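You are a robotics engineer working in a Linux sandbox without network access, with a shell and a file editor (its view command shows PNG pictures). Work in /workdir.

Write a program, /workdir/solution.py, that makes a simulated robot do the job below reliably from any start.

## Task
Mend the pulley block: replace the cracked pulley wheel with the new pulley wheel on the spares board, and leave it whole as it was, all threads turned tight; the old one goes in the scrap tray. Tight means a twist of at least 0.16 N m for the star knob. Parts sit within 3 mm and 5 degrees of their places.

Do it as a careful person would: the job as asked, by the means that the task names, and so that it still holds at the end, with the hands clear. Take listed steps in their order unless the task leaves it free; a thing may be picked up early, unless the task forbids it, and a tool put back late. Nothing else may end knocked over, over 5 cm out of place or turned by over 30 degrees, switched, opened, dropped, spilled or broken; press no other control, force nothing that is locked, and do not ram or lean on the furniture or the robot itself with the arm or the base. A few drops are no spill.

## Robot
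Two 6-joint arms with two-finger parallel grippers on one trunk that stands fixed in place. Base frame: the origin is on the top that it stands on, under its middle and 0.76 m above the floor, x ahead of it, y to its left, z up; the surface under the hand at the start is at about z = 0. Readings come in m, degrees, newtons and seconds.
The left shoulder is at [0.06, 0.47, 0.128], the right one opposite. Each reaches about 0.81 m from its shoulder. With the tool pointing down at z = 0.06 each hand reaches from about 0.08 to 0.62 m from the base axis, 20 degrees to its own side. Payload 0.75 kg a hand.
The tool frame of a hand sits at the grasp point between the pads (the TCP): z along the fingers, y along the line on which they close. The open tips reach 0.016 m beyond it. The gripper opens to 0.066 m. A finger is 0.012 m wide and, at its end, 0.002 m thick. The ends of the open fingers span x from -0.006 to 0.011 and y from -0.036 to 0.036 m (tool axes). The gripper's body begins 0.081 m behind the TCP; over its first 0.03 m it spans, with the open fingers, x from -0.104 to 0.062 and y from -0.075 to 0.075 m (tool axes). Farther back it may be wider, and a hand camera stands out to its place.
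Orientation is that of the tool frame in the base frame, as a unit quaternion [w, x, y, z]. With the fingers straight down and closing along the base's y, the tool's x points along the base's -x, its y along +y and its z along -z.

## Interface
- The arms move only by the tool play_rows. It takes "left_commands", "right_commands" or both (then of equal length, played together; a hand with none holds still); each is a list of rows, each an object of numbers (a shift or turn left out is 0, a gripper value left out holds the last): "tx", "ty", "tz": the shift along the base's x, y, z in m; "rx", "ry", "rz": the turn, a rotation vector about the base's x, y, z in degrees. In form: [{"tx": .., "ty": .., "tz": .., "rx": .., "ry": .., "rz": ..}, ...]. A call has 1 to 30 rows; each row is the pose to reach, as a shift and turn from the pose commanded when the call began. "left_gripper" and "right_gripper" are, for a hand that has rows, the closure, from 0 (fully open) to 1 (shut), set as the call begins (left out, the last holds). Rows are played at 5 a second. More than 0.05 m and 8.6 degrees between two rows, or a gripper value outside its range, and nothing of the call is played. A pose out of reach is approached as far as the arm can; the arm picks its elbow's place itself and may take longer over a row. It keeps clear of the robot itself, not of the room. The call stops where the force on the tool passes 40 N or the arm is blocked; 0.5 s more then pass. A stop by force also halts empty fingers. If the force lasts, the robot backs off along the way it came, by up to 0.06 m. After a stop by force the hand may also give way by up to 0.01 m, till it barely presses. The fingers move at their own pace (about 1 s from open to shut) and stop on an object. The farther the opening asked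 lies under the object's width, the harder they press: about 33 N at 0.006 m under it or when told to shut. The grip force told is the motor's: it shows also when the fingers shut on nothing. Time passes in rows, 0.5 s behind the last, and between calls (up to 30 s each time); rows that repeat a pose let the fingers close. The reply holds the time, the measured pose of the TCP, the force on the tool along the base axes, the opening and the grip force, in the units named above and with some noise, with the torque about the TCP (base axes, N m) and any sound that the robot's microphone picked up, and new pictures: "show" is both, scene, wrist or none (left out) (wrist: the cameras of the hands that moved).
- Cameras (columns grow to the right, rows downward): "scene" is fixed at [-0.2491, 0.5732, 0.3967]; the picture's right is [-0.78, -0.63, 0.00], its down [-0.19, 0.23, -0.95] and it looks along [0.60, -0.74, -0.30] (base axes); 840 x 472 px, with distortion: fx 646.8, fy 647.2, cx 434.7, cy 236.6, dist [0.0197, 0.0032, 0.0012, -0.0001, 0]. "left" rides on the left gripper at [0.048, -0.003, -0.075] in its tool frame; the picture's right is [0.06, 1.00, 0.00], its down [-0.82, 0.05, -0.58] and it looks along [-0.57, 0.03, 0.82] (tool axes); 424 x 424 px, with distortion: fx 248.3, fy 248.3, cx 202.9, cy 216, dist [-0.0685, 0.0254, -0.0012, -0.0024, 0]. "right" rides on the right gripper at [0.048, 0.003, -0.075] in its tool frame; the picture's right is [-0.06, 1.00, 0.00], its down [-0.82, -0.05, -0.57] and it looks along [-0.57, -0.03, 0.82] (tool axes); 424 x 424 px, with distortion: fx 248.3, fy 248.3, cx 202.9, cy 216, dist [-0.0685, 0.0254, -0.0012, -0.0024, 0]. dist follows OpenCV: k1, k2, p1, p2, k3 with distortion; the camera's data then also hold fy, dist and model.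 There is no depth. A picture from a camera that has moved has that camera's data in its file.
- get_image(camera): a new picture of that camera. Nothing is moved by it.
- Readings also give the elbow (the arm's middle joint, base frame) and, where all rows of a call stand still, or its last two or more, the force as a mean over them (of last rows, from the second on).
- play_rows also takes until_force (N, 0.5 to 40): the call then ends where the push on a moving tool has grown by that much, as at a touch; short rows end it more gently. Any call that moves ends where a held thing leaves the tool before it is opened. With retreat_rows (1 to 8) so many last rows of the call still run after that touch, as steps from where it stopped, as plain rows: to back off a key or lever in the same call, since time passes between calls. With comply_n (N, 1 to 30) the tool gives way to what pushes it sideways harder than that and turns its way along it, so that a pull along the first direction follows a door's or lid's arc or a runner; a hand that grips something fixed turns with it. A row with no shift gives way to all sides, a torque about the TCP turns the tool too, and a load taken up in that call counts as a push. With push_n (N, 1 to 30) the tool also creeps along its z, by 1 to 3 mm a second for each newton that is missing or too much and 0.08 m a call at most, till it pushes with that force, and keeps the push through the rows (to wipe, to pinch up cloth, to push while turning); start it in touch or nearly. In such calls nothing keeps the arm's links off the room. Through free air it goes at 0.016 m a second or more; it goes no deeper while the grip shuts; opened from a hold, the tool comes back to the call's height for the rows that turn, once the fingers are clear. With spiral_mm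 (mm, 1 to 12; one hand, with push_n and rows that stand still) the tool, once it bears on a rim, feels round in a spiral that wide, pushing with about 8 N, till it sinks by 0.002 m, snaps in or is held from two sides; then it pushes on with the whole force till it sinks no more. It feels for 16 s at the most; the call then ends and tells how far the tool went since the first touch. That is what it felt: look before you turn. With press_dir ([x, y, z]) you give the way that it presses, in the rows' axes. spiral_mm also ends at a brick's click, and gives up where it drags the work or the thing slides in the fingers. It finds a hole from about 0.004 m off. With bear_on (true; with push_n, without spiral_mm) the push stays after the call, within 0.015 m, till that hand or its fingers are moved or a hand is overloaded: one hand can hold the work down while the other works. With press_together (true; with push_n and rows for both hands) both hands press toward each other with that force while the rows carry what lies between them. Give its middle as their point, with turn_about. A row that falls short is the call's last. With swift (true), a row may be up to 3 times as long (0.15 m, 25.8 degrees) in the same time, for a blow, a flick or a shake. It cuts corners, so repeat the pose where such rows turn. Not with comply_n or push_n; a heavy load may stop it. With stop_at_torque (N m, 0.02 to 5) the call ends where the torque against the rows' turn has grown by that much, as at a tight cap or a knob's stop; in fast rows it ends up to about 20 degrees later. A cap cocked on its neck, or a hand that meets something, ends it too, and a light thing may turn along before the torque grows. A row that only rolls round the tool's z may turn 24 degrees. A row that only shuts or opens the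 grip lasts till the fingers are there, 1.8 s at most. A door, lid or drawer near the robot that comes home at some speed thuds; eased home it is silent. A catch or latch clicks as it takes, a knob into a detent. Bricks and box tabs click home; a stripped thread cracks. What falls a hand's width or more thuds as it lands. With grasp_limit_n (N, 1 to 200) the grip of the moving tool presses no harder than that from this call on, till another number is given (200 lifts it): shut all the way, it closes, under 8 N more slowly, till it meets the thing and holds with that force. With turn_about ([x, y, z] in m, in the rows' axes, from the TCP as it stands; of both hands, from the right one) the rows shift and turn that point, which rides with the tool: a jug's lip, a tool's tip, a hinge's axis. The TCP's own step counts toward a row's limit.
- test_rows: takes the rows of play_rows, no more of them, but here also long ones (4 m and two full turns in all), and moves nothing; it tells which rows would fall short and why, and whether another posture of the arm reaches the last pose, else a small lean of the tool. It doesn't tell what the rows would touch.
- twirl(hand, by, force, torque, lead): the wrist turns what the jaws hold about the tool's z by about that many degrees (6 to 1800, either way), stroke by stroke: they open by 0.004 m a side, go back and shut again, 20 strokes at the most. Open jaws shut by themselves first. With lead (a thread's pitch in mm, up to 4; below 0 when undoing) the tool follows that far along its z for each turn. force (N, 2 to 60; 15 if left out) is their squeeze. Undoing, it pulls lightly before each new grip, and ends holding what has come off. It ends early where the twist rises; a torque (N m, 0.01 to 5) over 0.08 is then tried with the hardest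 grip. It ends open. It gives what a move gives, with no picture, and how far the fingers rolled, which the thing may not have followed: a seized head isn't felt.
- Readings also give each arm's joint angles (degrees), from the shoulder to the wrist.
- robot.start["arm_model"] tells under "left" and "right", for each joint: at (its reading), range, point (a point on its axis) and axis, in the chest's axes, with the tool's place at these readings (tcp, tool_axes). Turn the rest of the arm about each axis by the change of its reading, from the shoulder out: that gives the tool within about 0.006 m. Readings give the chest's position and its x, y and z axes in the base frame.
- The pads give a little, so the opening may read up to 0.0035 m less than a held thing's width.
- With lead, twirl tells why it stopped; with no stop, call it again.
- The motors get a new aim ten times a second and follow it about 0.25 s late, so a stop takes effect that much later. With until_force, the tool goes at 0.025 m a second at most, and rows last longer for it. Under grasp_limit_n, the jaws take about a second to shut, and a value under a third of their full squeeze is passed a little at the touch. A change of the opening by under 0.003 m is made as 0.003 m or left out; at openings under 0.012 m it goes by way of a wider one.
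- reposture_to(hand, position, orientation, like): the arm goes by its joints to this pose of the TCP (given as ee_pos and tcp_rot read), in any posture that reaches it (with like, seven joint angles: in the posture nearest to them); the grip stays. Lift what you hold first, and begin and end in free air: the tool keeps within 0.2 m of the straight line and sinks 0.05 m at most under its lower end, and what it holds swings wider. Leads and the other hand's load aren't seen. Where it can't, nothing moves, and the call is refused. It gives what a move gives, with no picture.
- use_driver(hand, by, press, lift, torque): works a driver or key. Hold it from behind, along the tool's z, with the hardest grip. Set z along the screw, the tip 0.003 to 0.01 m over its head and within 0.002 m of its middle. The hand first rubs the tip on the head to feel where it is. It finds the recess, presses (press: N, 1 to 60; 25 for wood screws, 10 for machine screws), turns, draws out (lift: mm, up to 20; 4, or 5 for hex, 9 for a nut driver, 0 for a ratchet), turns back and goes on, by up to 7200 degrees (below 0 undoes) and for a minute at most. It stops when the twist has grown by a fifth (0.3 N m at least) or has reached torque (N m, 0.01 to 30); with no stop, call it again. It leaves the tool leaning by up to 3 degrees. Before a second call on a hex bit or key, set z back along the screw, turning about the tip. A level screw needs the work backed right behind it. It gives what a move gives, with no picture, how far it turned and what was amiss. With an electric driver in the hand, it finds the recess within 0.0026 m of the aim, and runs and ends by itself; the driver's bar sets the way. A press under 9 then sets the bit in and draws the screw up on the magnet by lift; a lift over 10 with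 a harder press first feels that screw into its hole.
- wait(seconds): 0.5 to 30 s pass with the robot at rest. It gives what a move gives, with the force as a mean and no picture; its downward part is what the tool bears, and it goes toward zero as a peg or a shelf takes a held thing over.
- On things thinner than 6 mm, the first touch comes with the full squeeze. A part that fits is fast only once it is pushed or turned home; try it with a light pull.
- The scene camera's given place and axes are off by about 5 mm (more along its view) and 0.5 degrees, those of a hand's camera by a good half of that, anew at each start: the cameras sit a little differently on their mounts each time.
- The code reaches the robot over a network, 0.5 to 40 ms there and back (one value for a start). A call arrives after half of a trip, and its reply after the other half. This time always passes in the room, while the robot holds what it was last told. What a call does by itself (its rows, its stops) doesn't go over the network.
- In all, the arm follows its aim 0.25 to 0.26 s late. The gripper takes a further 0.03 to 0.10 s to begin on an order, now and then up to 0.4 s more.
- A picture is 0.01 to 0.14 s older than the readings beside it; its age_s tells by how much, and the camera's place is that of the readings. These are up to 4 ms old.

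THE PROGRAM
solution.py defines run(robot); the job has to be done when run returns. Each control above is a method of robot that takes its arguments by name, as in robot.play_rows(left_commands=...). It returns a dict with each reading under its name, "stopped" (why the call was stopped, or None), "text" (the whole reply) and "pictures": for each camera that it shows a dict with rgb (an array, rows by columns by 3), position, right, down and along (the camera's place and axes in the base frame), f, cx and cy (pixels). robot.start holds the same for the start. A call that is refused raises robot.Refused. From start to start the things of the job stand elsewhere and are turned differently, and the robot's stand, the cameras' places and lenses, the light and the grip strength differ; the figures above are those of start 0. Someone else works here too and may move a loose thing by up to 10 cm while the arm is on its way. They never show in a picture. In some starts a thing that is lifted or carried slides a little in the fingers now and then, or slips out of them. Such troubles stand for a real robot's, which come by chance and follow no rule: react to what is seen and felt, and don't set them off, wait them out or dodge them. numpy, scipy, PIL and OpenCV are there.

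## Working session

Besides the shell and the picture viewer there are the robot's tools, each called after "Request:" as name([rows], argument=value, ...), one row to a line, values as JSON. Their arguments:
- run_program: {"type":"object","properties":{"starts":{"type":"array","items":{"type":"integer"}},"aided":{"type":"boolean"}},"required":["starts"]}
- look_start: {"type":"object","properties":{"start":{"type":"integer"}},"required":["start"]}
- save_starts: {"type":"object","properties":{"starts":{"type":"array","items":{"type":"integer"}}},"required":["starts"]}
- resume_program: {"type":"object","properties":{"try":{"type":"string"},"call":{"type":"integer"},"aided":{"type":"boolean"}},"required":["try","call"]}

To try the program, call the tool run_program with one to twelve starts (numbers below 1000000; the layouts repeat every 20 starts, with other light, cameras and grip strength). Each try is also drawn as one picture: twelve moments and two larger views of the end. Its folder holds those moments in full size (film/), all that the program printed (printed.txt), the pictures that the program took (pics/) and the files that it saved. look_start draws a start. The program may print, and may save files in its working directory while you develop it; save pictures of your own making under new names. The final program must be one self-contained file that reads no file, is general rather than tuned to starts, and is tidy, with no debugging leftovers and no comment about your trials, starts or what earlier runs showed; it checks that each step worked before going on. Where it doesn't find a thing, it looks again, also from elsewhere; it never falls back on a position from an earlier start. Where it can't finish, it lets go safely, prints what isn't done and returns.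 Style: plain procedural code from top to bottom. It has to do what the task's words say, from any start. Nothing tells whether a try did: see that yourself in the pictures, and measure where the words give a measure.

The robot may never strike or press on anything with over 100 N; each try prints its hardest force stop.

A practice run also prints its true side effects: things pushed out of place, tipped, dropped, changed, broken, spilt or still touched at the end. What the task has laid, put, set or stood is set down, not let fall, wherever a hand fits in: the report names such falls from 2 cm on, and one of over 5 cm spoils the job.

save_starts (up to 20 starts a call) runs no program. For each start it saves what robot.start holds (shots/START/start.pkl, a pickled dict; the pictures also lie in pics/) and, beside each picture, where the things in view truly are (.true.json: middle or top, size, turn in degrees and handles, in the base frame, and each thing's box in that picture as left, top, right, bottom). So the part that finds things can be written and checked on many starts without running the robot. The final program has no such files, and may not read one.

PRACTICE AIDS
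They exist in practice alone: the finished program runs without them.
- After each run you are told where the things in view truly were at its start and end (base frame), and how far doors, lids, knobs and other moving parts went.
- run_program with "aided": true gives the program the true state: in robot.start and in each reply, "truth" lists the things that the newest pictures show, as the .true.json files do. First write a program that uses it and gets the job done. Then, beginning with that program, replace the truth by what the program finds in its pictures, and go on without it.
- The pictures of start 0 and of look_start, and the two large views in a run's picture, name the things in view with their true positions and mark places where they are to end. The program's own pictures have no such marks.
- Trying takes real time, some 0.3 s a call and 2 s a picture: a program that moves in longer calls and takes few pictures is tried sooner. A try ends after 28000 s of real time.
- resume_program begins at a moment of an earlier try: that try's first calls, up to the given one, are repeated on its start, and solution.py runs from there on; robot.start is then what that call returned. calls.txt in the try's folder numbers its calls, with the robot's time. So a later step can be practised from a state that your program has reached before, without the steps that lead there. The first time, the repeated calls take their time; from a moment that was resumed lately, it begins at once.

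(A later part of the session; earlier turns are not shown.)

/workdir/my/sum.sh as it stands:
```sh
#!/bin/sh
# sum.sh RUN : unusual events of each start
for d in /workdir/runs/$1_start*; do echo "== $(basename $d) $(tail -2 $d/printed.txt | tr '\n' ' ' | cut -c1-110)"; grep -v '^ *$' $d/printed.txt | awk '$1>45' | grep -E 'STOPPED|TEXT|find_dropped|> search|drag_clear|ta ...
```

Request:
run_program(starts=[2,3,4,5,8,16,17,18,19,32], aided=true)

```text
start 2: the program ran to its end; ended at 1389 s after 666 calls; force stops 0; side effects: none; picture: runs/017_start2/film.png
truly, at the start (base frame, m): pulley bracket middle [0.19, -0.08, 0.038], turned -93.0 degrees; pulley wheel middle [0.193, -0.03, 0.031], turned -93.0 degrees; nylon washer middle [0.193, -0.03, 0.062], turned -93.0 degrees; brass spacer middle [0.188, -0.13, 0.046], turned -93.0 degrees; pulley wheel middle [0.299, -0.332, 0.018], turned 107.0 degrees; nylon washer middle [0.188, -0.13, 0.062], turned -93.0 degrees; cover plate middle [0.19, -0.08, 0.054], turned -93.0 degrees; star knob middle [0.193, -0.03, 0.079], turned -93.0 degrees; star knob middle [0.188, -0.13, 0.079], turned -93.0 degrees; cracked pulley wheel middle [0.188, -0.13, 0.031], turned -93.0 degrees; scrap top [0.2, 0.132, 0.004], turned -101.0 degrees; pulley block leaflet middle [0.506, -0.012, 0.133], turned -110.0 degrees; scrap tray middle [0.2, 0.132, 0.016], turned -101.0 degrees; spares board middle [0.319, -0.392, 0.011], turned -75.0 degrees
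truly, at the end (base frame, m): pulley bracket middle [0.182, -0.09, 0.038], turned -93.0 degrees; pulley wheel middle [0.185, -0.04, 0.031], turned -93.0 degrees; nylon washer middle [0.185, -0.04, 0.062], turned -94.0 degrees; pulley wheel middle [0.179, -0.14, 0.031], turned 80.0 degrees; nylon washer middle [0.179, -0.139, 0.062], turned -93.0 degrees; cover plate middle [0.182, -0.089, 0.054], turned -94.0 degrees; star knob middle [0.185, -0.04, 0.079], turned 153.0 degrees; star knob middle [0.179, -0.14, 0.079], turned 144.0 degrees; cracked pulley wheel middle [0.196, 0.117, 0.014], turned -104.0 degrees; scrap top [0.2, 0.132, 0.004], turned -101.0 degrees; scrap tray middle [0.2, 0.132, 0.016], turned -101.0 degrees; tee shirt middle [0.486, 0.36, 0.022], its own corners (two of the hem, then the upper outer ends) [[0.741, 0.246, 0.003], [0.741, 0.408, 0.009], [0.396, 0.455, 0.035], [0.385, 0.253, 0.046]], the middle of its top edge [0.265, 0.364, 0.008], 34% lying open; pulley block leaflet middle [0.506, -0.012, 0.133], turned -110.0 degrees; shorts middle [0.489, 0.559, 0.01], its own corners (two of the hem, then the upper outer ends) [[0.227, 0.656, 0.002], [0.277, 0.425, 0.002], [0.742, 0.488, 0.014], [0.687, 0.686, 0.002]], the middle of its top edge [0.722, 0.569, 0.006], 49% lying open; sports vest middle [0.47, 0.657, 0.037], its own corners (two of the hem, then the upper outer ends) [[0.264, 0.697, 0.002], [0.693, 0.634, 0.009], [0.564, 0.665, 0.041], [0.338, 0.698, 0.04]], the middle of its top edge [0.446, 0.671, 0.072], 30% lying open
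                                                                                                                                                                                                                                                                                                                                                                                                                                                                                                                                                                                                                                                                                                                                                                                                                                                                                                                                                                                                                                                                                                                                                                                                                                                                                                                                                                                                                                                                                                                                                                                                                                                                                                                                                                                                                                                                                                                                                                                                                                                                                                                                                                                                                                                                                                                                                                                                                                                                                      
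done The pulley block is mended, and the cracked wheel lies in the scrap tray.
calls 666 real 949 sim 1389.3

start 3: the program ran to its end; ended at 1505 s after 696 calls; force stops 0; side effects: none; picture: runs/017_start3/film.png
truly, at the start (base frame, m): pulley bracket middle [0.181, -0.086, 0.038], turned -59.0 degrees; pulley wheel middle [0.155, -0.043, 0.031], turned -59.0 degrees; nylon washer middle [0.155, -0.043, 0.062], turned -59.0 degrees; pulley wheel middle [0.227, -0.423, 0.016], turned 87.0 degrees; nylon washer middle [0.207, -0.128, 0.062], turned -59.0 degrees; cover plate middle [0.181, -0.086, 0.054], turned -59.0 degrees; star knob middle [0.155, -0.043, 0.079], turned -59.0 degrees; star knob middle [0.207, -0.128, 0.079], turned -59.0 degrees; cracked pulley wheel middle [0.207, -0.128, 0.031], turned -59.0 degrees; pulley block leaflet middle [0.509, -0.087, 0.133], turned -97.0 degrees; scrap tray middle [0.196, 0.152, 0.016], turned -61.0 degrees; table box left latch middle [0.287, -0.527, 0.119], turned to 148.0 degrees (shut 0.0, open 150.0); spares board middle [0.301, -0.429, 0.011], turned -109.0 degrees; tee shirt middle [0.486, 0.36, 0.022], its own corners (two of the hem, then the upper outer ends) [[0.741, 0.246, 0.003], [0.74, 0.409, 0.009], [0.396, 0.455, 0.035], [0.385, 0.253, 0.046]], the middle of its top edge [0.265, 0.364, 0.008], 34% lying open
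truly, at the end (base frame, m): pulley bracket middle [0.174, -0.093, 0.038], turned -59.0 degrees; pulley wheel middle [0.148, -0.05, 0.031], turned -59.0 degrees; nylon washer middle [0.147, -0.05, 0.062], turned -59.0 degrees; pulley wheel middle [0.199, -0.136, 0.031], turned 140.0 degrees; nylon washer middle [0.199, -0.136, 0.062], turned -57.0 degrees; cover plate middle [0.173, -0.093, 0.054], turned -59.0 degrees; star knob middle [0.148, -0.05, 0.079], turned 159.0 degrees; star knob middle [0.199, -0.136, 0.079], turned -149.0 degrees; cracked pulley wheel middle [0.192, 0.137, 0.014], turned -102.0 degrees; scrap top [0.196, 0.152, 0.004], turned -61.0 degrees; scrap tray middle [0.196, 0.152, 0.016], turned -61.0 degrees; tee shirt middle [0.486, 0.36, 0.022], its own corners (two of the hem, then the upper outer ends) [[0.741, 0.246, 0.003], [0.74, 0.409, 0.009], [0.396, 0.455, 0.035], [0.385, 0.253, 0.046]], the middle of its top edge [0.265, 0.364, 0.008], 34% lying open; shorts middle [0.489, 0.559, 0.01], its own corners (two of the hem, then the upper outer ends) [[0.227, 0.656, 0.002], [0.277, 0.425, 0.002], [0.742, 0.488, 0.014], [0.687, 0.686, 0.002]], the middle of its top edge [0.722, 0.57, 0.006], 49% lying open; sports vest middle [0.47, 0.657, 0.037], its own corners (two of the hem, then the upper outer ends) [[0.264, 0.697, 0.002], [0.693, 0.634, 0.009], [0.563, 0.665, 0.041], [0.338, 0.698, 0.04]], the middle of its top edge [0.446, 0.671, 0.072], 30% lying open; pulley block leaflet middle [0.509, -0.087, 0.133], turned -97.0 degrees
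truly, parts that move: table box left latch turns from 0 (shut) to 150 (open) degrees: 148 at the start, 148 to 148 on the way, 148 at the end
                                                                                                                                                                                                                                                                                                                                                                                                                                                                                                                                                                                                                                                                                                                                                                                                                                                                                                                                                                                                                                                                                                                                                                                                                                                                                                                                                                                                                                                                                                                                                                                                                                                                                                                                                                                                                                                                                                                                                                                                                                                                                                                                                                                                                                                                                                                                                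                                                                                                                                      
done The pulley block is mended, and the cracked wheel lies in the scrap tray.
calls 696 real 996 sim 1505.1

start 4: the program ran to its end; ended at 1343 s after 630 calls; force stops 0; side effects: none; picture: runs/017_start4/film.png
truly, at the start (base frame, m): pulley bracket middle [0.388, -0.184, 0.038], turned -103.0 degrees; pulley wheel middle [0.399, -0.135, 0.031], turned -103.0 degrees; nylon washer middle [0.399, -0.135, 0.062], turned -103.0 degrees; pulley wheel middle [0.375, -0.456, 0.019], turned 115.0 degrees; nylon washer middle [0.376, -0.233, 0.062], turned -103.0 degrees; cover plate middle [0.388, -0.184, 0.054], turned -103.0 degrees; star knob middle [0.399, -0.135, 0.079], turned -103.0 degrees; star knob middle [0.376, -0.233, 0.079], turned -103.0 degrees; cracked pulley wheel middle [0.376, -0.233, 0.031], turned -103.0 degrees; scrap top [0.275, 0.108, 0.004], turned -90.0 degrees; scrap tray middle [0.275, 0.108, 0.016], turned -90.0 degrees; table box left latch middle [0.337, -0.527, 0.119], turned to 148.0 degrees (shut 0.0, open 150.0); spares board middle [0.351, -0.415, 0.011], turned -99.0 degrees; pulley block leaflet middle [0.59, -0.085, 0.133], turned -85.0 degrees
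truly, at the end (base frame, m): pulley bracket middle [0.377, -0.186, 0.038], turned -104.0 degrees; pulley wheel middle [0.389, -0.138, 0.031], turned -104.0 degrees; nylon washer middle [0.389, -0.137, 0.062], turned -104.0 degrees; pulley wheel middle [0.366, -0.234, 0.031], turned 102.0 degrees; nylon washer middle [0.365, -0.235, 0.062], turned -104.0 degrees; cover plate middle [0.377, -0.186, 0.054], turned -104.0 degrees; star knob middle [0.389, -0.138, 0.079], turned 124.0 degrees; star knob middle [0.365, -0.235, 0.079], turned 117.0 degrees; cracked pulley wheel middle [0.269, 0.094, 0.014], turned -111.0 degrees; scrap top [0.275, 0.108, 0.004], turned -90.0 degrees; scrap tray middle [0.275, 0.108, 0.016], turned -90.0 degrees; tee shirt middle [0.536, 0.36, 0.022], its own corners (two of the hem, then the upper outer ends) [[0.791, 0.246, 0.003], [0.791, 0.408, 0.009], [0.446, 0.455, 0.035], [0.435, 0.253, 0.046]], the middle of its top edge [0.315, 0.364, 0.008], 34% lying open; pulley block leaflet middle [0.59, -0.085, 0.133], turned -85.0 degrees; shorts middle [0.539, 0.559, 0.01], its own corners (two of the hem, then the upper outer ends) [[0.277, 0.656, 0.002], [0.327, 0.425, 0.002], [0.792, 0.488, 0.014], [0.737, 0.686, 0.002]], the middle of its top edge [0.772, 0.569, 0.006], 49% lying open; sports vest middle [0.52, 0.657, 0.037], its own corners (two of the hem, then the upper outer ends) [[0.314, 0.697, 0.002], [0.743, 0.634, 0.009], [0.614, 0.665, 0.041], [0.388, 0.698, 0.04]], the middle of its top edge [0.496, 0.671, 0.072], 30% lying open
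truly, parts that move: table box left latch turns from 0 (shut) to 150 (open) degrees: 148 at the start, 148 to 148 on the way, 148 at the end
                                                                                                                                                                                                                                                                                                                                                                                                                                                                                                                                                                                                                                                                                                                                                                                                                                                                                                                                                                                                                                                                                                                                                                                                                                                                                                                                                                                                                                                                                                                                                                                                                                                                                                                                                                                                                                                                                                                                                                                                                                                                                                                                                                                                                                                                                                                                                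                                                                                                                                      
done The pulley block is mended, and the cracked wheel lies in the scrap tray.
calls 630 real 897 sim 1343.0

start 5: the program ran to its end; ended at 1382 s after 641 calls; force stops 0; side effects: none; picture: runs/017_start5/film.png
truly, at the start (base frame, m): pulley bracket middle [0.311, -0.174, 0.038], turned -104.0 degrees; pulley wheel middle [0.323, -0.125, 0.031], turned -104.0 degrees; nylon washer middle [0.323, -0.125, 0.062], turned -104.0 degrees; pulley wheel middle [0.376, -0.47, 0.019], turned 84.0 degrees; nylon washer middle [0.299, -0.222, 0.062], turned -104.0 degrees; cover plate middle [0.311, -0.174, 0.054], turned -104.0 degrees; star knob middle [0.323, -0.125, 0.079], turned -104.0 degrees; star knob middle [0.299, -0.222, 0.079], turned -104.0 degrees; cracked pulley wheel middle [0.299, -0.222, 0.031], turned -104.0 degrees; scrap top [0.284, 0.083, 0.004], turned -88.0 degrees; scrap tray middle [0.284, 0.083, 0.016], turned -88.0 degrees; table box left latch middle [0.337, -0.577, 0.119], turned to 148.0 degrees (shut 0.0, open 150.0); spares board middle [0.312, -0.437, 0.011], turned -83.0 degrees; pulley block leaflet middle [0.565, -0.066, 0.133], turned -94.0 degrees; storage box middle [0.34, -0.75, 0.08], turned -89.0 degrees; tee shirt middle [0.536, 0.31, 0.022], its own corners (two of the hem, then the upper outer ends) [[0.791, 0.196, 0.003], [0.79, 0.359, 0.009], [0.446, 0.405, 0.035], [0.435, 0.203, 0.046]], the middle of its top edge [0.315, 0.314, 0.008], 34% lying open
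truly, at the end (base frame, m): pulley bracket middle [0.301, -0.179, 0.038], turned -105.0 degrees; pulley wheel middle [0.314, -0.131, 0.031], turned -105.0 degrees; nylon washer middle [0.315, -0.131, 0.062], turned -105.0 degrees; pulley wheel middle [0.288, -0.227, 0.031], turned 52.0 degrees; nylon washer middle [0.288, -0.227, 0.062], turned -105.0 degrees; cover plate middle [0.301, -0.178, 0.054], turned -105.0 degrees; star knob middle [0.314, -0.131, 0.079], turned 126.0 degrees; star knob middle [0.288, -0.228, 0.079], turned 128.0 degrees; cracked pulley wheel middle [0.277, 0.069, 0.014], turned -112.0 degrees; scrap top [0.284, 0.083, 0.004], turned -88.0 degrees; scrap tray middle [0.284, 0.083, 0.016], turned -88.0 degrees; pulley block leaflet middle [0.565, -0.066, 0.133], turned -94.0 degrees; shorts middle [0.539, 0.509, 0.01], its own corners (two of the hem, then the upper outer ends) [[0.277, 0.606, 0.002], [0.327, 0.375, 0.002], [0.792, 0.438, 0.014], [0.737, 0.636, 0.002]], the middle of its top edge [0.772, 0.52, 0.006], 49% lying open; tee shirt middle [0.536, 0.31, 0.022], its own corners (two of the hem, then the upper outer ends) [[0.791, 0.196, 0.003], [0.79, 0.359, 0.009], [0.446, 0.405, 0.035], [0.435, 0.203, 0.046]], the middle of its top edge [0.315, 0.314, 0.008], 34% lying open; sports vest middle [0.52, 0.607, 0.037], its own corners (two of the hem, then the upper outer ends) [[0.314, 0.647, 0.002], [0.743, 0.584, 0.009], [0.613, 0.615, 0.041], [0.388, 0.648, 0.04]], the middle of its top edge [0.496, 0.621, 0.072], 30% lying open
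truly, parts that move: table box left latch turns from 0 (shut) to 150 (open) degrees: 148 at the start, 148 to 148 on the way, 148 at the end
                                                                                                                                                                                                                                                                                                                                                                                                                                                                                                                                                                                                                                                                                                                                                                                                                                                                                                                                                                                                                                                                                                                                                                                                                                                                                                                                                                                                                                                                                                                                                                                                                                                                                                                                                                                                                                                                                                                                                                                                                                                                                                                                                                                                                                                                                                                                                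                                                                                                                                      
done The pulley block is mended, and the cracked wheel lies in the scrap tray.
calls 641 real 901 sim 1382.3

start 8: the program ran to its end; ended at 1522 s after 715 calls; force stops 0; side effects: none; picture: runs/017_start8/film.png
truly, at the start (base frame, m): pulley bracket middle [0.216, -0.08, 0.038], turned -134.0 degrees; brass spacer middle [0.25, -0.044, 0.046], turned -134.0 degrees; pulley wheel middle [0.25, -0.044, 0.031], turned -134.0 degrees; nylon washer middle [0.25, -0.044, 0.062], turned -134.0 degrees; brass spacer middle [0.181, -0.116, 0.046], turned -134.0 degrees; pulley wheel middle [0.221, -0.402, 0.019], turned 41.0 degrees; nylon washer middle [0.181, -0.116, 0.062], turned -134.0 degrees; cover plate middle [0.216, -0.08, 0.054], turned -134.0 degrees; star knob middle [0.25, -0.044, 0.079], turned -134.0 degrees; star knob middle [0.181, -0.116, 0.079], turned -134.0 degrees; cracked pulley wheel middle [0.181, -0.116, 0.031], turned -134.0 degrees; scrap top [0.232, 0.149, 0.004], turned -92.0 degrees; scrap tray middle [0.232, 0.149, 0.016], turned -92.0 degrees; pulley block leaflet middle [0.513, -0.175, 0.133], turned -102.0 degrees; spares board middle [0.253, -0.378, 0.011], turned -99.0 degrees; tee shirt middle [0.486, 0.36, 0.022], its own corners (two of the hem, then the upper outer ends) [[0.741, 0.246, 0.003], [0.741, 0.408, 0.009], [0.396, 0.455, 0.035], [0.385, 0.253, 0.046]], the middle of its top edge [0.265, 0.364, 0.008], 34% lying open
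truly, at the end (base frame, m): pulley bracket middle [0.21, -0.092, 0.038], turned -136.0 degrees; brass spacer middle [0.246, -0.057, 0.046], turned -136.0 degrees; pulley wheel middle [0.246, -0.057, 0.031], turned -136.0 degrees; nylon washer middle [0.245, -0.057, 0.062], turned -137.0 degrees; brass spacer middle [0.173, -0.127, 0.046], turned -168.0 degrees; pulley wheel middle [0.174, -0.126, 0.031], turned 14.0 degrees; nylon washer middle [0.174, -0.126, 0.062], turned -136.0 degrees; cover plate middle [0.209, -0.092, 0.054], turned -136.0 degrees; star knob middle [0.246, -0.057, 0.079], turned 80.0 degrees; star knob middle [0.173, -0.127, 0.079], turned 98.0 degrees; cracked pulley wheel middle [0.227, 0.136, 0.014], turned -104.0 degrees; scrap top [0.232, 0.149, 0.004], turned -92.0 degrees; scrap tray middle [0.232, 0.149, 0.016], turned -92.0 degrees; tee shirt middle [0.486, 0.36, 0.022], its own corners (two of the hem, then the upper outer ends) [[0.741, 0.246, 0.003], [0.741, 0.408, 0.009], [0.396, 0.455, 0.035], [0.385, 0.253, 0.046]], the middle of its top edge [0.265, 0.364, 0.008], 34% lying open; shorts middle [0.489, 0.559, 0.01], its own corners (two of the hem, then the upper outer ends) [[0.227, 0.656, 0.002], [0.277, 0.425, 0.002], [0.742, 0.488, 0.014], [0.687, 0.686, 0.002]], the middle of its top edge [0.722, 0.569, 0.006], 49% lying open; sports vest middle [0.47, 0.657, 0.037], its own corners (two of the hem, then the upper outer ends) [[0.264, 0.697, 0.002], [0.693, 0.634, 0.009], [0.564, 0.665, 0.041], [0.338, 0.698, 0.04]], the middle of its top edge [0.446, 0.671, 0.072], 30% lying open
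truly, parts that move: table box left latch turns from 0 (shut) to 150 (open) degrees: 148 at the start, 148 to 148 on the way, 148 at the end
                                                                                                                                                                                                                                                                                                                                                                                                                                                                                                                                                                                                                                                                                                                                                                                                                                                                                                                                                                                                                                                                                                                                                                                                                                                                                                                                                                                                                                                                                                                                                                                                                                                                                                                                                                                                                                                                                                                                                                                                                                                                                                                                                                                                                                                                                                                                                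                                                        
done The pulley block is mended, and the cracked wheel lies in the scrap tray.The hand could not go clear: row 7 steps farther than a row can; nothing move
calls 714 real 1038 sim 1521.6

start 16: the program ran to its end; ended at 1530 s after 723 calls; force stops 0; side effects: none; picture: runs/017_start16/film.png
truly, at the start (base frame, m): pulley bracket middle [0.297, -0.123, 0.038], turned -69.0 degrees; pulley wheel middle [0.278, -0.077, 0.031], turned -69.0 degrees; nylon washer middle [0.278, -0.077, 0.062], turned -69.0 degrees; brass spacer middle [0.315, -0.17, 0.046], turned -69.0 degrees; pulley wheel middle [0.313, -0.397, 0.019], turned -60.0 degrees; nylon washer middle [0.315, -0.17, 0.062], turned -69.0 degrees; cover plate middle [0.297, -0.123, 0.054], turned -69.0 degrees; star knob middle [0.278, -0.077, 0.079], turned -69.0 degrees; star knob middle [0.315, -0.17, 0.079], turned -69.0 degrees; cracked pulley wheel middle [0.315, -0.17, 0.031], turned -69.0 degrees; scrap top [0.274, 0.109, 0.004], turned -57.0 degrees; scrap tray middle [0.274, 0.109, 0.016], turned -57.0 degrees; pulley block leaflet middle [0.513, -0.143, 0.133], turned -95.0 degrees; spares board middle [0.266, -0.365, 0.011], turned -109.0 degrees; table box left latch middle [0.287, -0.527, 0.119], turned to 148.0 degrees (shut 0.0, open 150.0)
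truly, at the end (base frame, m): pulley bracket middle [0.284, -0.132, 0.038], turned -69.0 degrees; pulley wheel middle [0.266, -0.085, 0.031], turned -69.0 degrees; nylon washer middle [0.266, -0.086, 0.062], turned -68.0 degrees; pulley wheel middle [0.302, -0.178, 0.031], turned -39.0 degrees; nylon washer middle [0.302, -0.179, 0.062], turned -67.0 degrees; cover plate middle [0.283, -0.133, 0.054], turned -69.0 degrees; star knob middle [0.266, -0.085, 0.079], turned 137.0 degrees; star knob middle [0.302, -0.179, 0.079], turned -173.0 degrees; cracked pulley wheel middle [0.268, 0.095, 0.014], turned -48.0 degrees; scrap top [0.274, 0.109, 0.004], turned -57.0 degrees; scrap tray middle [0.274, 0.109, 0.016], turned -57.0 degrees; tee shirt middle [0.486, 0.36, 0.022], its own corners (two of the hem, then the upper outer ends) [[0.741, 0.246, 0.003], [0.741, 0.408, 0.009], [0.396, 0.455, 0.035], [0.385, 0.253, 0.046]], the middle of its top edge [0.265, 0.364, 0.008], 34% lying open; pulley block leaflet middle [0.513, -0.143, 0.133], turned -95.0 degrees; shorts middle [0.489, 0.559, 0.01], its own corners (two of the hem, then the upper outer ends) [[0.227, 0.656, 0.002], [0.277, 0.425, 0.002], [0.742, 0.488, 0.014], [0.687, 0.686, 0.002]], the middle of its top edge [0.722, 0.569, 0.006], 49% lying open; sports vest middle [0.47, 0.657, 0.037], its own corners (two of the hem, then the upper outer ends) [[0.264, 0.697, 0.002], [0.693, 0.634, 0.009], [0.564, 0.665, 0.041], [0.338, 0.698, 0.04]], the middle of its top edge [0.446, 0.671, 0.072], 30% lying open
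truly, parts that move: table box left latch turns from 0 (shut) to 150 (open) degrees: 148 at the start, 148 to 148 on the way, 148 at the end
                                                                                                                                                                                                                                                                                                                                                                                                                                                                                                                                                                                                                                                                                                                                                                                                                                                                                                                                                                                                                                                                                                                                                                                                                                                                                                                                                                                                                                                                                                                                                                                                                                                                                                                                                                                                                                                                                                                                                                                                                                                                                                                                                                                                                                                                                                                                                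                                                                                                                                     
done The pulley block is mended, and the cracked wheel lies in the scrap tray.
calls 723 real 1033 sim 1530.0

start 17: the program ran to its end; ended at 1373 s after 652 calls; force stops 0; side effects: none; picture: runs/017_start17/film.png
truly, at the start (base frame, m): pulley bracket middle [0.328, -0.144, 0.038], turned -88.0 degrees; pulley wheel middle [0.326, -0.094, 0.031], turned -88.0 degrees; nylon washer middle [0.326, -0.094, 0.062], turned -88.0 degrees; pulley wheel middle [0.275, -0.431, 0.019], turned 159.0 degrees; nylon washer middle [0.33, -0.194, 0.062], turned -88.0 degrees; cover plate middle [0.328, -0.144, 0.054], turned -88.0 degrees; star knob middle [0.326, -0.094, 0.079], turned -88.0 degrees; star knob middle [0.33, -0.194, 0.079], turned -88.0 degrees; cracked pulley wheel middle [0.33, -0.194, 0.031], turned -88.0 degrees; scrap top [0.232, 0.089, 0.004], turned -73.0 degrees; scrap tray middle [0.232, 0.089, 0.016], turned -73.0 degrees; spares board middle [0.283, -0.379, 0.011], turned -106.0 degrees; pulley block leaflet middle [0.543, -0.173, 0.133], turned -99.0 degrees; table box left latch middle [0.287, -0.527, 0.119], turned to 148.0 degrees (shut 0.0, open 150.0); tee shirt middle [0.486, 0.36, 0.022], its own corners (two of the hem, then the upper outer ends) [[0.741, 0.246, 0.003], [0.741, 0.408, 0.009], [0.396, 0.455, 0.035], [0.385, 0.253, 0.046]], the middle of its top edge [0.265, 0.364, 0.008], 34% lying open
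truly, at the end (base frame, m): pulley bracket middle [0.318, -0.148, 0.038], turned -88.0 degrees; pulley wheel middle [0.316, -0.098, 0.031], turned -88.0 degrees; nylon washer middle [0.315, -0.098, 0.062], turned -86.0 degrees; pulley wheel middle [0.32, -0.198, 0.031], turned 171.0 degrees; nylon washer middle [0.32, -0.197, 0.062], turned -88.0 degrees; cover plate middle [0.318, -0.147, 0.054], turned -88.0 degrees; star knob middle [0.316, -0.098, 0.079], turned 138.0 degrees; star knob middle [0.32, -0.198, 0.079], turned -176.0 degrees; cracked pulley wheel middle [0.225, 0.074, 0.014], turned -107.0 degrees; scrap top [0.232, 0.089, 0.004], turned -73.0 degrees; scrap tray middle [0.232, 0.089, 0.016], turned -73.0 degrees; tee shirt middle [0.486, 0.36, 0.022], its own corners (two of the hem, then the upper outer ends) [[0.741, 0.246, 0.003], [0.741, 0.408, 0.009], [0.396, 0.455, 0.035], [0.385, 0.253, 0.046]], the middle of its top edge [0.265, 0.364, 0.008], 34% lying open; shorts middle [0.489, 0.559, 0.01], its own corners (two of the hem, then the upper outer ends) [[0.227, 0.656, 0.002], [0.277, 0.425, 0.002], [0.742, 0.488, 0.014], [0.687, 0.686, 0.002]], the middle of its top edge [0.722, 0.569, 0.006], 49% lying open; sports vest middle [0.47, 0.657, 0.037], its own corners (two of the hem, then the upper outer ends) [[0.264, 0.697, 0.002], [0.693, 0.634, 0.009], [0.564, 0.665, 0.041], [0.338, 0.698, 0.04]], the middle of its top edge [0.446, 0.671, 0.072], 30% lying open; pulley block leaflet middle [0.543, -0.173, 0.133], turned -99.0 degrees
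truly, parts that move: table box left latch turns from 0 (shut) to 150 (open) degrees: 148 at the start, 148 to 148 on the way, 148 at the end
                                                                                                                                                                                                                                                                                                                                                                                                                                                                                                                                                                                                                                                                                                                                                                                                                                                                                                                                                                                                                                                                                                                                                                                                                                                                                                                                                                                                                                                                                                                                                                                                                                                                                                                                                                                                                                                                                                                                                                                                                                                                                                                                                                                                                                                                                                                                                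                                                                                                                                      
done The pulley block is mended, and the cracked wheel lies in the scrap tray.
calls 652 real 922 sim 1372.9

start 18: the program ran to its end; ended at 1413 s after 653 calls; force stops 0; side effects: none; picture: runs/017_start18/film.png
truly, at the start (base frame, m): pulley bracket middle [0.259, -0.304, 0.038], turned -118.0 degrees; pulley wheel middle [0.283, -0.26, 0.031], turned -118.0 degrees; nylon washer middle [0.283, -0.26, 0.062], turned -118.0 degrees; pulley wheel middle [0.311, -0.596, 0.019], turned -154.0 degrees; nylon washer middle [0.236, -0.349, 0.062], turned -118.0 degrees; cover plate middle [0.259, -0.304, 0.054], turned -118.0 degrees; star knob middle [0.283, -0.26, 0.079], turned -118.0 degrees; star knob middle [0.236, -0.349, 0.079], turned -118.0 degrees; cracked pulley wheel middle [0.236, -0.349, 0.031], turned -118.0 degrees; scrap top [0.269, -0.03, 0.004], turned -93.0 degrees; sports vest middle [0.47, 0.507, 0.037], its own corners (two of the hem, then the upper outer ends) [[0.264, 0.547, 0.002], [0.693, 0.484, 0.009], [0.563, 0.515, 0.041], [0.338, 0.548, 0.04]], the middle of its top edge [0.446, 0.521, 0.072], 30% lying open; shorts middle [0.489, 0.409, 0.01], its own corners (two of the hem, then the upper outer ends) [[0.227, 0.506, 0.002], [0.277, 0.275, 0.002], [0.742, 0.338, 0.014], [0.687, 0.536, 0.002]], the middle of its top edge [0.722, 0.419, 0.006], 49% lying open; pulley block leaflet middle [0.525, -0.298, 0.133], turned -99.0 degrees; spares board middle [0.253, -0.547, 0.011], turned -87.0 degrees; table box left latch middle [0.287, -0.677, 0.119], turned to 148.0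 degrees (shut 0.0, open 150.0); tee shirt middle [0.486, 0.21, 0.022], its own corners (two of the hem, then the upper outer ends) [[0.741, 0.096, 0.003], [0.741, 0.258, 0.009], [0.396, 0.305, 0.035], [0.385, 0.103, 0.046]], the middle of its top edge [0.265, 0.214, 0.008], 34% lying open
truly, at the end (base frame, m): pulley bracket middle [0.243, -0.309, 0.038], turned -116.0 degrees; pulley wheel middle [0.265, -0.265, 0.031], turned -114.0 degrees; pulley wheel middle [0.22, -0.354, 0.031], turned 167.0 degrees; nylon washer middle [0.22, -0.354, 0.062], turned -109.0 degrees; cover plate middle [0.243, -0.309, 0.054], turned -117.0 degrees; star knob middle [0.265, -0.265, 0.079], turned 126.0 degrees; star knob middle [0.22, -0.354, 0.079], turned 120.0 degrees; cracked pulley wheel middle [0.261, -0.045, 0.014], turned -115.0 degrees; scrap top [0.269, -0.03, 0.004], turned -93.0 degrees; scrap tray middle [0.269, -0.03, 0.016], turned -93.0 degrees; sports vest middle [0.47, 0.507, 0.037], its own corners (two of the hem, then the upper outer ends) [[0.264, 0.547, 0.002], [0.693, 0.484, 0.009], [0.563, 0.515, 0.041], [0.338, 0.548, 0.04]], the middle of its top edge [0.446, 0.521, 0.072], 30% lying open; shorts middle [0.489, 0.409, 0.01], its own corners (two of the hem, then the upper outer ends) [[0.227, 0.506, 0.002], [0.277, 0.275, 0.002], [0.742, 0.338, 0.014], [0.687, 0.536, 0.002]], the middle of its top edge [0.722, 0.419, 0.006], 49% lying open; tee shirt middle [0.486, 0.21, 0.022], its own corners (two of the hem, then the upper outer ends) [[0.741, 0.096, 0.003], [0.741, 0.258, 0.009], [0.396, 0.305, 0.035], [0.385, 0.103, 0.046]], the middle of its top edge [0.265, 0.214, 0.008], 34% lying open; pulley block leaflet middle [0.525, -0.298, 0.133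], turned -99.0 degrees; lint roller middle [0.51, 0.835, 0.026], turned -145.0 degrees
truly, parts that move: table box left latch turns from 0 (shut) to 150 (open) degrees: 148 at the start, 148 to 148 on the way, 148 at the end; table box carry handle turns from 0 (shut) to 92 (open) degrees: -0 at the start, -0 to -0 on the way, -0 at the end
                                                                                                                                                                                                                                                                                                                                                                                                                                                                                                                                                                                                                                                                                                                                                                                                                                                                                                                                                                                                                                                                                                                                                                                                                                                                                                                                                                                                                                                                                                                                                                                                                                                                                                                                                                                                                                                                                                                                                                                                                                                                                                                                  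                                                                                                                                                                                                                                                                                                                                                    
done The pulley block is mended, and the cracked wheel lies in the scrap tray.
calls 653 real 956 sim 1413.3

start 19: the program ran to its end; ended at 1392 s after 666 calls; force stops 0; side effects: none; picture: runs/017_start19/film.png
truly, at the start (base frame, m): pulley bracket middle [0.212, -0.085, 0.038], turned -65.0 degrees; pulley wheel middle [0.191, -0.039, 0.031], turned -65.0 degrees; nylon washer middle [0.191, -0.039, 0.062], turned -65.0 degrees; pulley wheel middle [0.218, -0.368, 0.019], turned 178.0 degrees; nylon washer middle [0.233, -0.13, 0.062], turned -65.0 degrees; cover plate middle [0.212, -0.085, 0.054], turned -65.0 degrees; star knob middle [0.191, -0.039, 0.079], turned -65.0 degrees; star knob middle [0.233, -0.13, 0.079], turned -65.0 degrees; cracked pulley wheel middle [0.233, -0.13, 0.031], turned -65.0 degrees; scrap top [0.201, 0.149, 0.004], turned -99.0 degrees; pulley block leaflet middle [0.481, -0.068, 0.133], turned -80.0 degrees; scrap tray middle [0.201, 0.149, 0.016], turned -99.0 degrees; spares board middle [0.254, -0.409, 0.011], turned -84.0 degrees; table box left latch middle [0.287, -0.527, 0.119], turned to 148.0 degrees (shut 0.0, open 150.0); tee shirt middle [0.486, 0.36, 0.022], its own corners (two of the hem, then the upper outer ends) [[0.741, 0.246, 0.003], [0.74, 0.409, 0.009], [0.396, 0.455, 0.035], [0.385, 0.253, 0.046]], the middle of its top edge [0.265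, 0.364, 0.008], 34% lying open
truly, at the end (base frame, m): pulley bracket middle [0.205, -0.092, 0.038], turned -65.0 degrees; pulley wheel middle [0.184, -0.046, 0.031], turned -65.0 degrees; nylon washer middle [0.184, -0.046, 0.062], turned -65.0 degrees; pulley wheel middle [0.226, -0.137, 0.031], turned -159.0 degrees; nylon washer middle [0.227, -0.136, 0.062], turned -65.0 degrees; cover plate middle [0.204, -0.091, 0.054], turned -65.0 degrees; star knob middle [0.184, -0.046, 0.079], turned 156.0 degrees; star knob middle [0.226, -0.137, 0.079], turned -153.0 degrees; cracked pulley wheel middle [0.196, 0.135, 0.014], turned -104.0 degrees; scrap top [0.201, 0.149, 0.004], turned -99.0 degrees; scrap tray middle [0.201, 0.149, 0.016], turned -99.0 degrees; tee shirt middle [0.486, 0.36, 0.022], its own corners (two of the hem, then the upper outer ends) [[0.741, 0.246, 0.003], [0.74, 0.409, 0.009], [0.396, 0.455, 0.035], [0.385, 0.253, 0.046]], the middle of its top edge [0.265, 0.364, 0.008], 34% lying open; pulley block leaflet middle [0.481, -0.068, 0.133], turned -80.0 degrees; shorts middle [0.489, 0.559, 0.01], its own corners (two of the hem, then the upper outer ends) [[0.227, 0.656, 0.002], [0.277, 0.425, 0.002], [0.742, 0.488, 0.014], [0.687, 0.686, 0.002]], the middle of its top edge [0.722, 0.57, 0.006], 49% lying open; sports vest middle [0.47, 0.657, 0.037], its own corners (two of the hem, then the upper outer ends) [[0.264, 0.697, 0.002], [0.693, 0.634, 0.009], [0.563, 0.665, 0.041], [0.338, 0.698, 0.04]], the middle of its top edge [0.446, 0.671, 0.072], 30% lying open
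truly, parts that move: table box left latch turns from 0 (shut) to 150 (open) degrees: 148 at the start, 148 to 148 on the way, 148 at the end
                                                                                                                                                                                                                                                                                                                                                                                                                                                                                                                                                                                                                                                                                                                                                                                                                                                                                                                                                                                                                                                                                                                                                                                                                                                                                                                                                                                                                                                                                                                                                                                                                                                                                                                                                                                                                                                                                                                                                                                                                                                                                                                                                                                                                                                                                                                                                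                                                                                                                                      
done The pulley block is mended, and the cracked wheel lies in the scrap tray.
calls 666 real 932 sim 1392.2

start 32: the program ran to its end; ended at 1345 s after 634 calls; force stops 0; side effects: none; picture: runs/017_start32/film.png
truly, at the start (base frame, m): pulley bracket middle [0.214, -0.17, 0.038], turned -61.0 degrees; brass spacer middle [0.189, -0.126, 0.046], turned -61.0 degrees; pulley wheel middle [0.189, -0.126, 0.031], turned -61.0 degrees; nylon washer middle [0.189, -0.126, 0.062], turned -61.0 degrees; brass spacer middle [0.238, -0.214, 0.046], turned -61.0 degrees; pulley wheel middle [0.233, -0.457, 0.019], turned -66.0 degrees; nylon washer middle [0.238, -0.214, 0.062], turned -61.0 degrees; cover plate middle [0.214, -0.17, 0.054], turned -61.0 degrees; star knob middle [0.189, -0.126, 0.079], turned -61.0 degrees; star knob middle [0.238, -0.214, 0.079], turned -61.0 degrees; cracked pulley wheel middle [0.238, -0.214, 0.031], turned -61.0 degrees; scrap top [0.207, 0.116, 0.004], turned -118.0 degrees; shorts middle [0.489, 0.509, 0.01], its own corners (two of the hem, then the upper outer ends) [[0.227, 0.606, 0.002], [0.277, 0.375, 0.002], [0.742, 0.438, 0.014], [0.687, 0.636, 0.002]], the middle of its top edge [0.722, 0.519, 0.006], 49% lying open; sports vest middle [0.47, 0.607, 0.037], its own corners (two of the hem, then the upper outer ends) [[0.264, 0.647, 0.002], [0.693, 0.584, 0.009], [0.564, 0.615, 0.041], [0.338, 0.648, 0.04]], the middle of its top edge [0.446, 0.621, 0.072], 30% lying open; table box left latch middle [0.287, -0.577, 0.119], turned to 148.0 degrees (shut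 0.0, open 150.0); tee shirt middle [0.486, 0.31, 0.022], its own corners (two of the hem, then the upper outer ends) [[0.741, 0.196, 0.003], [0.741, 0.358, 0.009], [0.396, 0.405, 0.035], [0.385, 0.203, 0.046]], the middle of its top edge [0.265, 0.314, 0.008], 34% lying open
truly, at the end (base frame, m): pulley bracket middle [0.205, -0.179, 0.038], turned -61.0 degrees; brass spacer middle [0.181, -0.135, 0.046], turned -61.0 degrees; pulley wheel middle [0.181, -0.135, 0.031], turned -61.0 degrees; nylon washer middle [0.181, -0.135, 0.062], turned -62.0 degrees; brass spacer middle [0.228, -0.222, 0.046], turned -61.0 degrees; pulley wheel middle [0.229, -0.222, 0.031], turned 17.0 degrees; nylon washer middle [0.229, -0.222, 0.062], turned -62.0 degrees; cover plate middle [0.204, -0.178, 0.054], turned -61.0 degrees; star knob middle [0.181, -0.135, 0.079], turned -150.0 degrees; star knob middle [0.229, -0.222, 0.079], turned -168.0 degrees; cracked pulley wheel middle [0.205, 0.105, 0.014], turned -105.0 degrees; scrap top [0.207, 0.116, 0.004], turned -118.0 degrees; shorts middle [0.489, 0.509, 0.01], its own corners (two of the hem, then the upper outer ends) [[0.227, 0.606, 0.002], [0.277, 0.375, 0.002], [0.742, 0.438, 0.014], [0.687, 0.636, 0.002]], the middle of its top edge [0.722, 0.519, 0.006], 49% lying open; scrap tray middle [0.207, 0.116, 0.016], turned -118.0 degrees; sports vest middle [0.47, 0.607, 0.037], its own corners (two of the hem, then the upper outer ends) [[0.264, 0.647, 0.002], [0.693, 0.584, 0.009], [0.564, 0.615, 0.041], [0.338, 0.648, 0.04]], the middle of its top edge [0.446, 0.621, 0.072], 30% lying open; tee shirt middle [0.486, 0.31, 0.022], its own corners (two of the hem, then the upper outer ends) [[0.741, 0.196, 0.003],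 [0.741, 0.358, 0.009], [0.396, 0.405, 0.035], [0.385, 0.203, 0.046]], the middle of its top edge [0.265, 0.314, 0.008], 34% lying open
truly, parts that move: table box left latch turns from 0 (shut) to 150 (open) degrees: 148 at the start, 148 to 148 on the way, 148 at the end
                                                                                                                                                                                                                                                                                                                                                                                                                                                                                                                                                                                                                                                                                                                                                                                                                                                                                                                                                                                                                                                                                                                                                                                                                                                                                                                                                                                                                                                                                                                                                                                                                                                                                                                                                                                                                                                                                                                                                                                                                                                                                                                                                                                                        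                                                                                                                                                                                                                                                                              
done The pulley block is mended, and the cracked wheel lies in the scrap tray.
calls 634 real 945 sim 1345.0
```

```bash
cd /workdir && my/sum.sh 017 150 12; grep -v '^ *$' runs/017_start8/printed.txt | tail -12 | cut -c1-200; tail -3 runs/017_start8/calls.txt | cut -c1-1500; grep -h 'release()' runs/017_start*/printed.txt | awk '{print $5,$6}' | tr '\n' ';'
```

```text
== 017_start16 done The pulley block is mended, and the cracked wheel lies in the scrap tray. calls 723 real 1033 sim 1530.0 
300 STOPPED stopped in row 2 (right hand): the held thing left the tool; the commanded pose is now the measured one
300 > find_dropped(cracked wheel)
300 > put_down_blindly(cracked wheel)
301 STOPPED stopped in row 5 (right hand): the held thing left the tool; the commanded pose is now the measured one
316 > search(cracked wheel, [ 0.08 -0.17  0.  ], [0.   0.01 0.02 0.04 0.05 0.06 0.07])
318 find(cracked wheel, pic, <[  80. -170.    0.] y0 t0.0>, 0.2, 180, 0.0024, 0.4, [0.   0.01 0.02 0.04 0.05 0.06 0.07]) -> None 33 0.34
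320 find(cracked wheel, pic, <[  80. -170.    0.] y0 t0.0>, 0.2, 180, 0.0024, 0.4, [0.   0.01 0.02 0.04 0.05 0.06 0.07]) -> None 42 0.44
322 find(cracked wheel, pic, <[  80. -170.    0.] y0 t0.0>, 0.2, 180, 0.0024, 0.4, [0.   0.01 0.02 0.04 0.05 0.06 0.07]) -> None 35 0.36
412 find(spacer, pic, <[ 304.1 -171.1   41.6] y112 t0.2>, 0.008, 6) -> None 19 0.63
484 find(washer, pic, <[ 302.2 -172.8   87.8] y112 t0.3>, 0.008, 6) -> None 34 0.72
598 release() -> None 75.1 67.6
716 release() -> None 66.9 67.6
== 017_start17 done The pulley block is mended, and the cracked wheel lies in the scrap tray. calls 652 real 922 sim 1372.9 
367 find(spacer, pic, <[ 318.8 -186.    40.9] y94 t0.3>, 0.008, 6) -> None 19 0.59
377 find(cover plate, pic, <[ 215.  -104.8   -0.5] y94 t0.0>, 0.01) -> None 24 0.30
428 find(washer, pic, <[311.8 -86.8  58.4] y94 t0.1>, 0.008, 6) -> None 21 0.54
455 find(washer, pic, <[ 318.2 -186.    57.7] y94 t0.2>, 0.008, 6) -> None 24 0.96
552 release() -> None 75.5 66.8
645 release() -> None 67.1 66.8
651 release() -> None 67.1 66.8
== 017_start18 done The pulley block is mended, and the cracked wheel lies in the scrap tray. calls 653 real 956 sim 1413.3 
362 find(spacer, pic, <[ 225.8 -350.    41.3] y63 t0.2>, 0.008, 6) -> None 17 0.63
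403 > search(washer, [ 0.25 -0.14 -0.  ])
455 find(washer, pic, <[ 225.4 -350.2   57.8] y63 t0.1>, 0.008, 6) -> None 18 0.50
551 release() -> None 75.3 66.8
646 release() -> None 67.1 66.8
652 release() -> None 67.1 66.8
== 017_start19 done The pulley block is mended, and the cracked wheel lies in the scrap tray. calls 666 real 932 sim 1392.2 
348 find(spacer, pic, <[ 264.1 -252.8   -5.4] y115 t13.2>, 0.01) -> None 39 0.75
354 find(spacer, pic, <[ 263.8 -252.8   -5.4] y115 t13.2>, 0.01) -> None 39 0.75
377 find(spacer, pic, <[ 234.4 -131.7   41.1] y115 t0.3>, 0.008, 6) -> None 21 0.57
469 > search(star knob, [ 0.31 -0.07 -0.  ])
564 release() -> None 75.1 66.9
658 release() -> None 66.7 66.9
664 release() -> None 66.7 66.9
665 TEXT right hand out of reach, approached as far as the arm can: row 5 (row 5: the arm is stretched; short by 0.007 m and 0.0 degrees)
== 017_start2 done The pulley block is mended, and the cracked wheel lies in the scrap tray. calls 666 real 949 sim 1389.3 
383 find(spacer, pic, <[ 185.4 -135.5   42.6] y87 t0.1>, 0.008, 6) -> None 20 0.61
433 find(washer, pic, <[191.2 -35.4  57.9] y87 t0.2>, 0.008, 6) -> None 14 0.36
452 find(washer, pic, <[ 186.9 -136.2   89.7] y86 t0.1>, 0.008, 6) -> None 28 0.64
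457 find(washer, pic, <[ 185.4 -135.    57.6] y87 t0.3>, 0.008, 6) -> None 15 0.37
554 release() -> None 75.3 66.9
659 release() -> None 66.9 66.9
665 release() -> None 66.9 66.9
== 017_start3 done The pulley block is mended, and the cracked wheel lies in the scrap tray. calls 696 real 996 sim 1505.1 
325 > park(new wheel)
385 find(spacer, pic, <[ 195.5 -131.5   40.8] y122 t0.1>, 0.008, 6) -> None 21 0.70
568 release() -> None 75.0 67.2
586 > take_anew(star knob)
688 release() -> None 66.9 67.2
694 release() -> None 66.9 67.2
695 TEXT right hand out of reach, approached as far as the arm can: row 6 (row 6: the arm is stretched; short by 0.004 m and 0.0 degrees)
== 017_start32 done The pulley block is mended, and the cracked wheel lies in the scrap tray. calls 634 real 945 sim 1345.0 
349 find(spacer, pic, <[ 230.8 -210.5   40.7] y120 t0.1>, 0.008, 6) -> None 18 0.60
368 > take_anew(cover plate)
541 release() -> None 75.5 66.9
627 release() -> None 67.1 66.9
633 release() -> None 67.1 66.9
== 017_start4 done The pulley block is mended, and the cracked wheel lies in the scrap tray. calls 630 real 897 sim 1343.0 
361 find(spacer, pic, <[ 362.9 -225.    41. ] y77 t0.2>, 0.008, 6) -> None 22 0.61
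411 find(washer, pic, <[ 384.9 -127.3   58.1] y77 t0.3>, 0.008, 6) -> None 17 0.39
526 release() -> None 75.2 66.7
623 release() -> None 66.9 66.7
629 release() -> None 66.9 66.7
== 017_start5 done The pulley block is mended, and the cracked wheel lies in the scrap tray. calls 641 real 901 sim 1382.3 
359 find(spacer, pic, <[ 298.2 -228.9   40.7] y74 t0.3>, 0.008, 6) -> None 18 0.72
437 find(washer, pic, <[ 300.3 -230.4   88.8] y74 t0.3>, 0.008, 6) -> None 32 0.68
444 find(washer, pic, <[ 298.  -229.6   57.9] y74 t0.1>, 0.008, 6) -> None 21 0.81
545 release() -> None 75.2 67.1
634 release() -> None 66.9 67.1
640 release() -> None 66.9 67.1
== 017_start8 done The pulley block is mended, and the cracked wheel lies in the scrap tray.The hand could not go clear: row
248 STOPPED stopped in row 16 (right hand): the held thing left the tool; the commanded pose is now the measured one
248 > find_dropped(cover plate)
250 > search(cover plate, [ 0.2  -0.08  0.07], [0.   0.01 0.02 0.04 0.05 0.06 0.07])
335 > park(new wheel)
375 find(spacer, pic, <[ 127.8 -233.1   -5.2] y47 t13.2>, 0.01) -> None 39 0.75
381 find(spacer, pic, <[ 127.6 -233.    -4.8] y47 t16.6>, 0.01) -> None 39 0.75
406 find(spacer, pic, <[ 164.8 -118.7   41.3] y46 t0.3>, 0.008, 6) -> None 25 0.69
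615 release() -> None 74.9 67.1
708 release() -> None 66.9 67.1
714 release() -> None 66.9 67.1
 708 release() -> None 66.9 67.1
708 > throw_out(cracked wheel, scrap tray)
 708 > locate(scrap tray)
  710 find(scrap tray, pic, <[217.  151.3   0.9] y-2 t0.4>, 0.02, 12) -> <[216.8 151.4   1. ] y-2 t0.5> 73 0.94 true-est [15.2 -2.6 -1. ] yaw -92.0 tilt 0
 710 > locate(cracked wheel)
  712 find(cracked wheel, pic, <[213.1 138.4   4. ] y-0 t0.0>, 0.02, 12) -> <[213.  138.5   4. ] y0 t0.0> 91 0.95 true-est [14.  -2.5  0. ] yaw -104.0 tilt 0
The pulley block is mended, and the cracked wheel lies in the scrap tray.
 713 grip(0.0671) -> None hand [125.4 124.3 135.2] h31 z[7.6 4.4] q7 -1 gap 66.1 F[1.8, 4.4, -0.8] M[0.08, -0.07, -0.01]
714 release() -> None 66.9 67.1
The hand could not go clear: row 7 steps farther than a row can; nothing moved.
done The pulley block is mended, and the cracked wheel lies in the scrap tray.The hand could not go clear: row 7 steps farther than a row can; nothing move
calls 714 real 1038 sim 1521.6
712 1519.3 s play_rows
713 1520.6 s play_rows
714 1521.6 s play_rows
75.1 67.6;66.9 67.6;66.9 67.6;75.5 66.8;67.1 66.8;67.1 66.8;75.3 66.8;67.1 66.8;67.1 66.8;75.1 66.9;66.7 66.9;66.7 66.9;75.3 66.9;66.9 66.9;66.9 66.9;75.0 67.2;66.9 67.2;66.9 67.2;75.5 66.9;67.1 66.9;67.1 66.9;75.2 66.7;66.9 66.7;66.9 66.7;75.2 67.1;66.9 67.1;66.9 67.1;74.9 67.1;66.9 67.1;66.9 67.1;
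```

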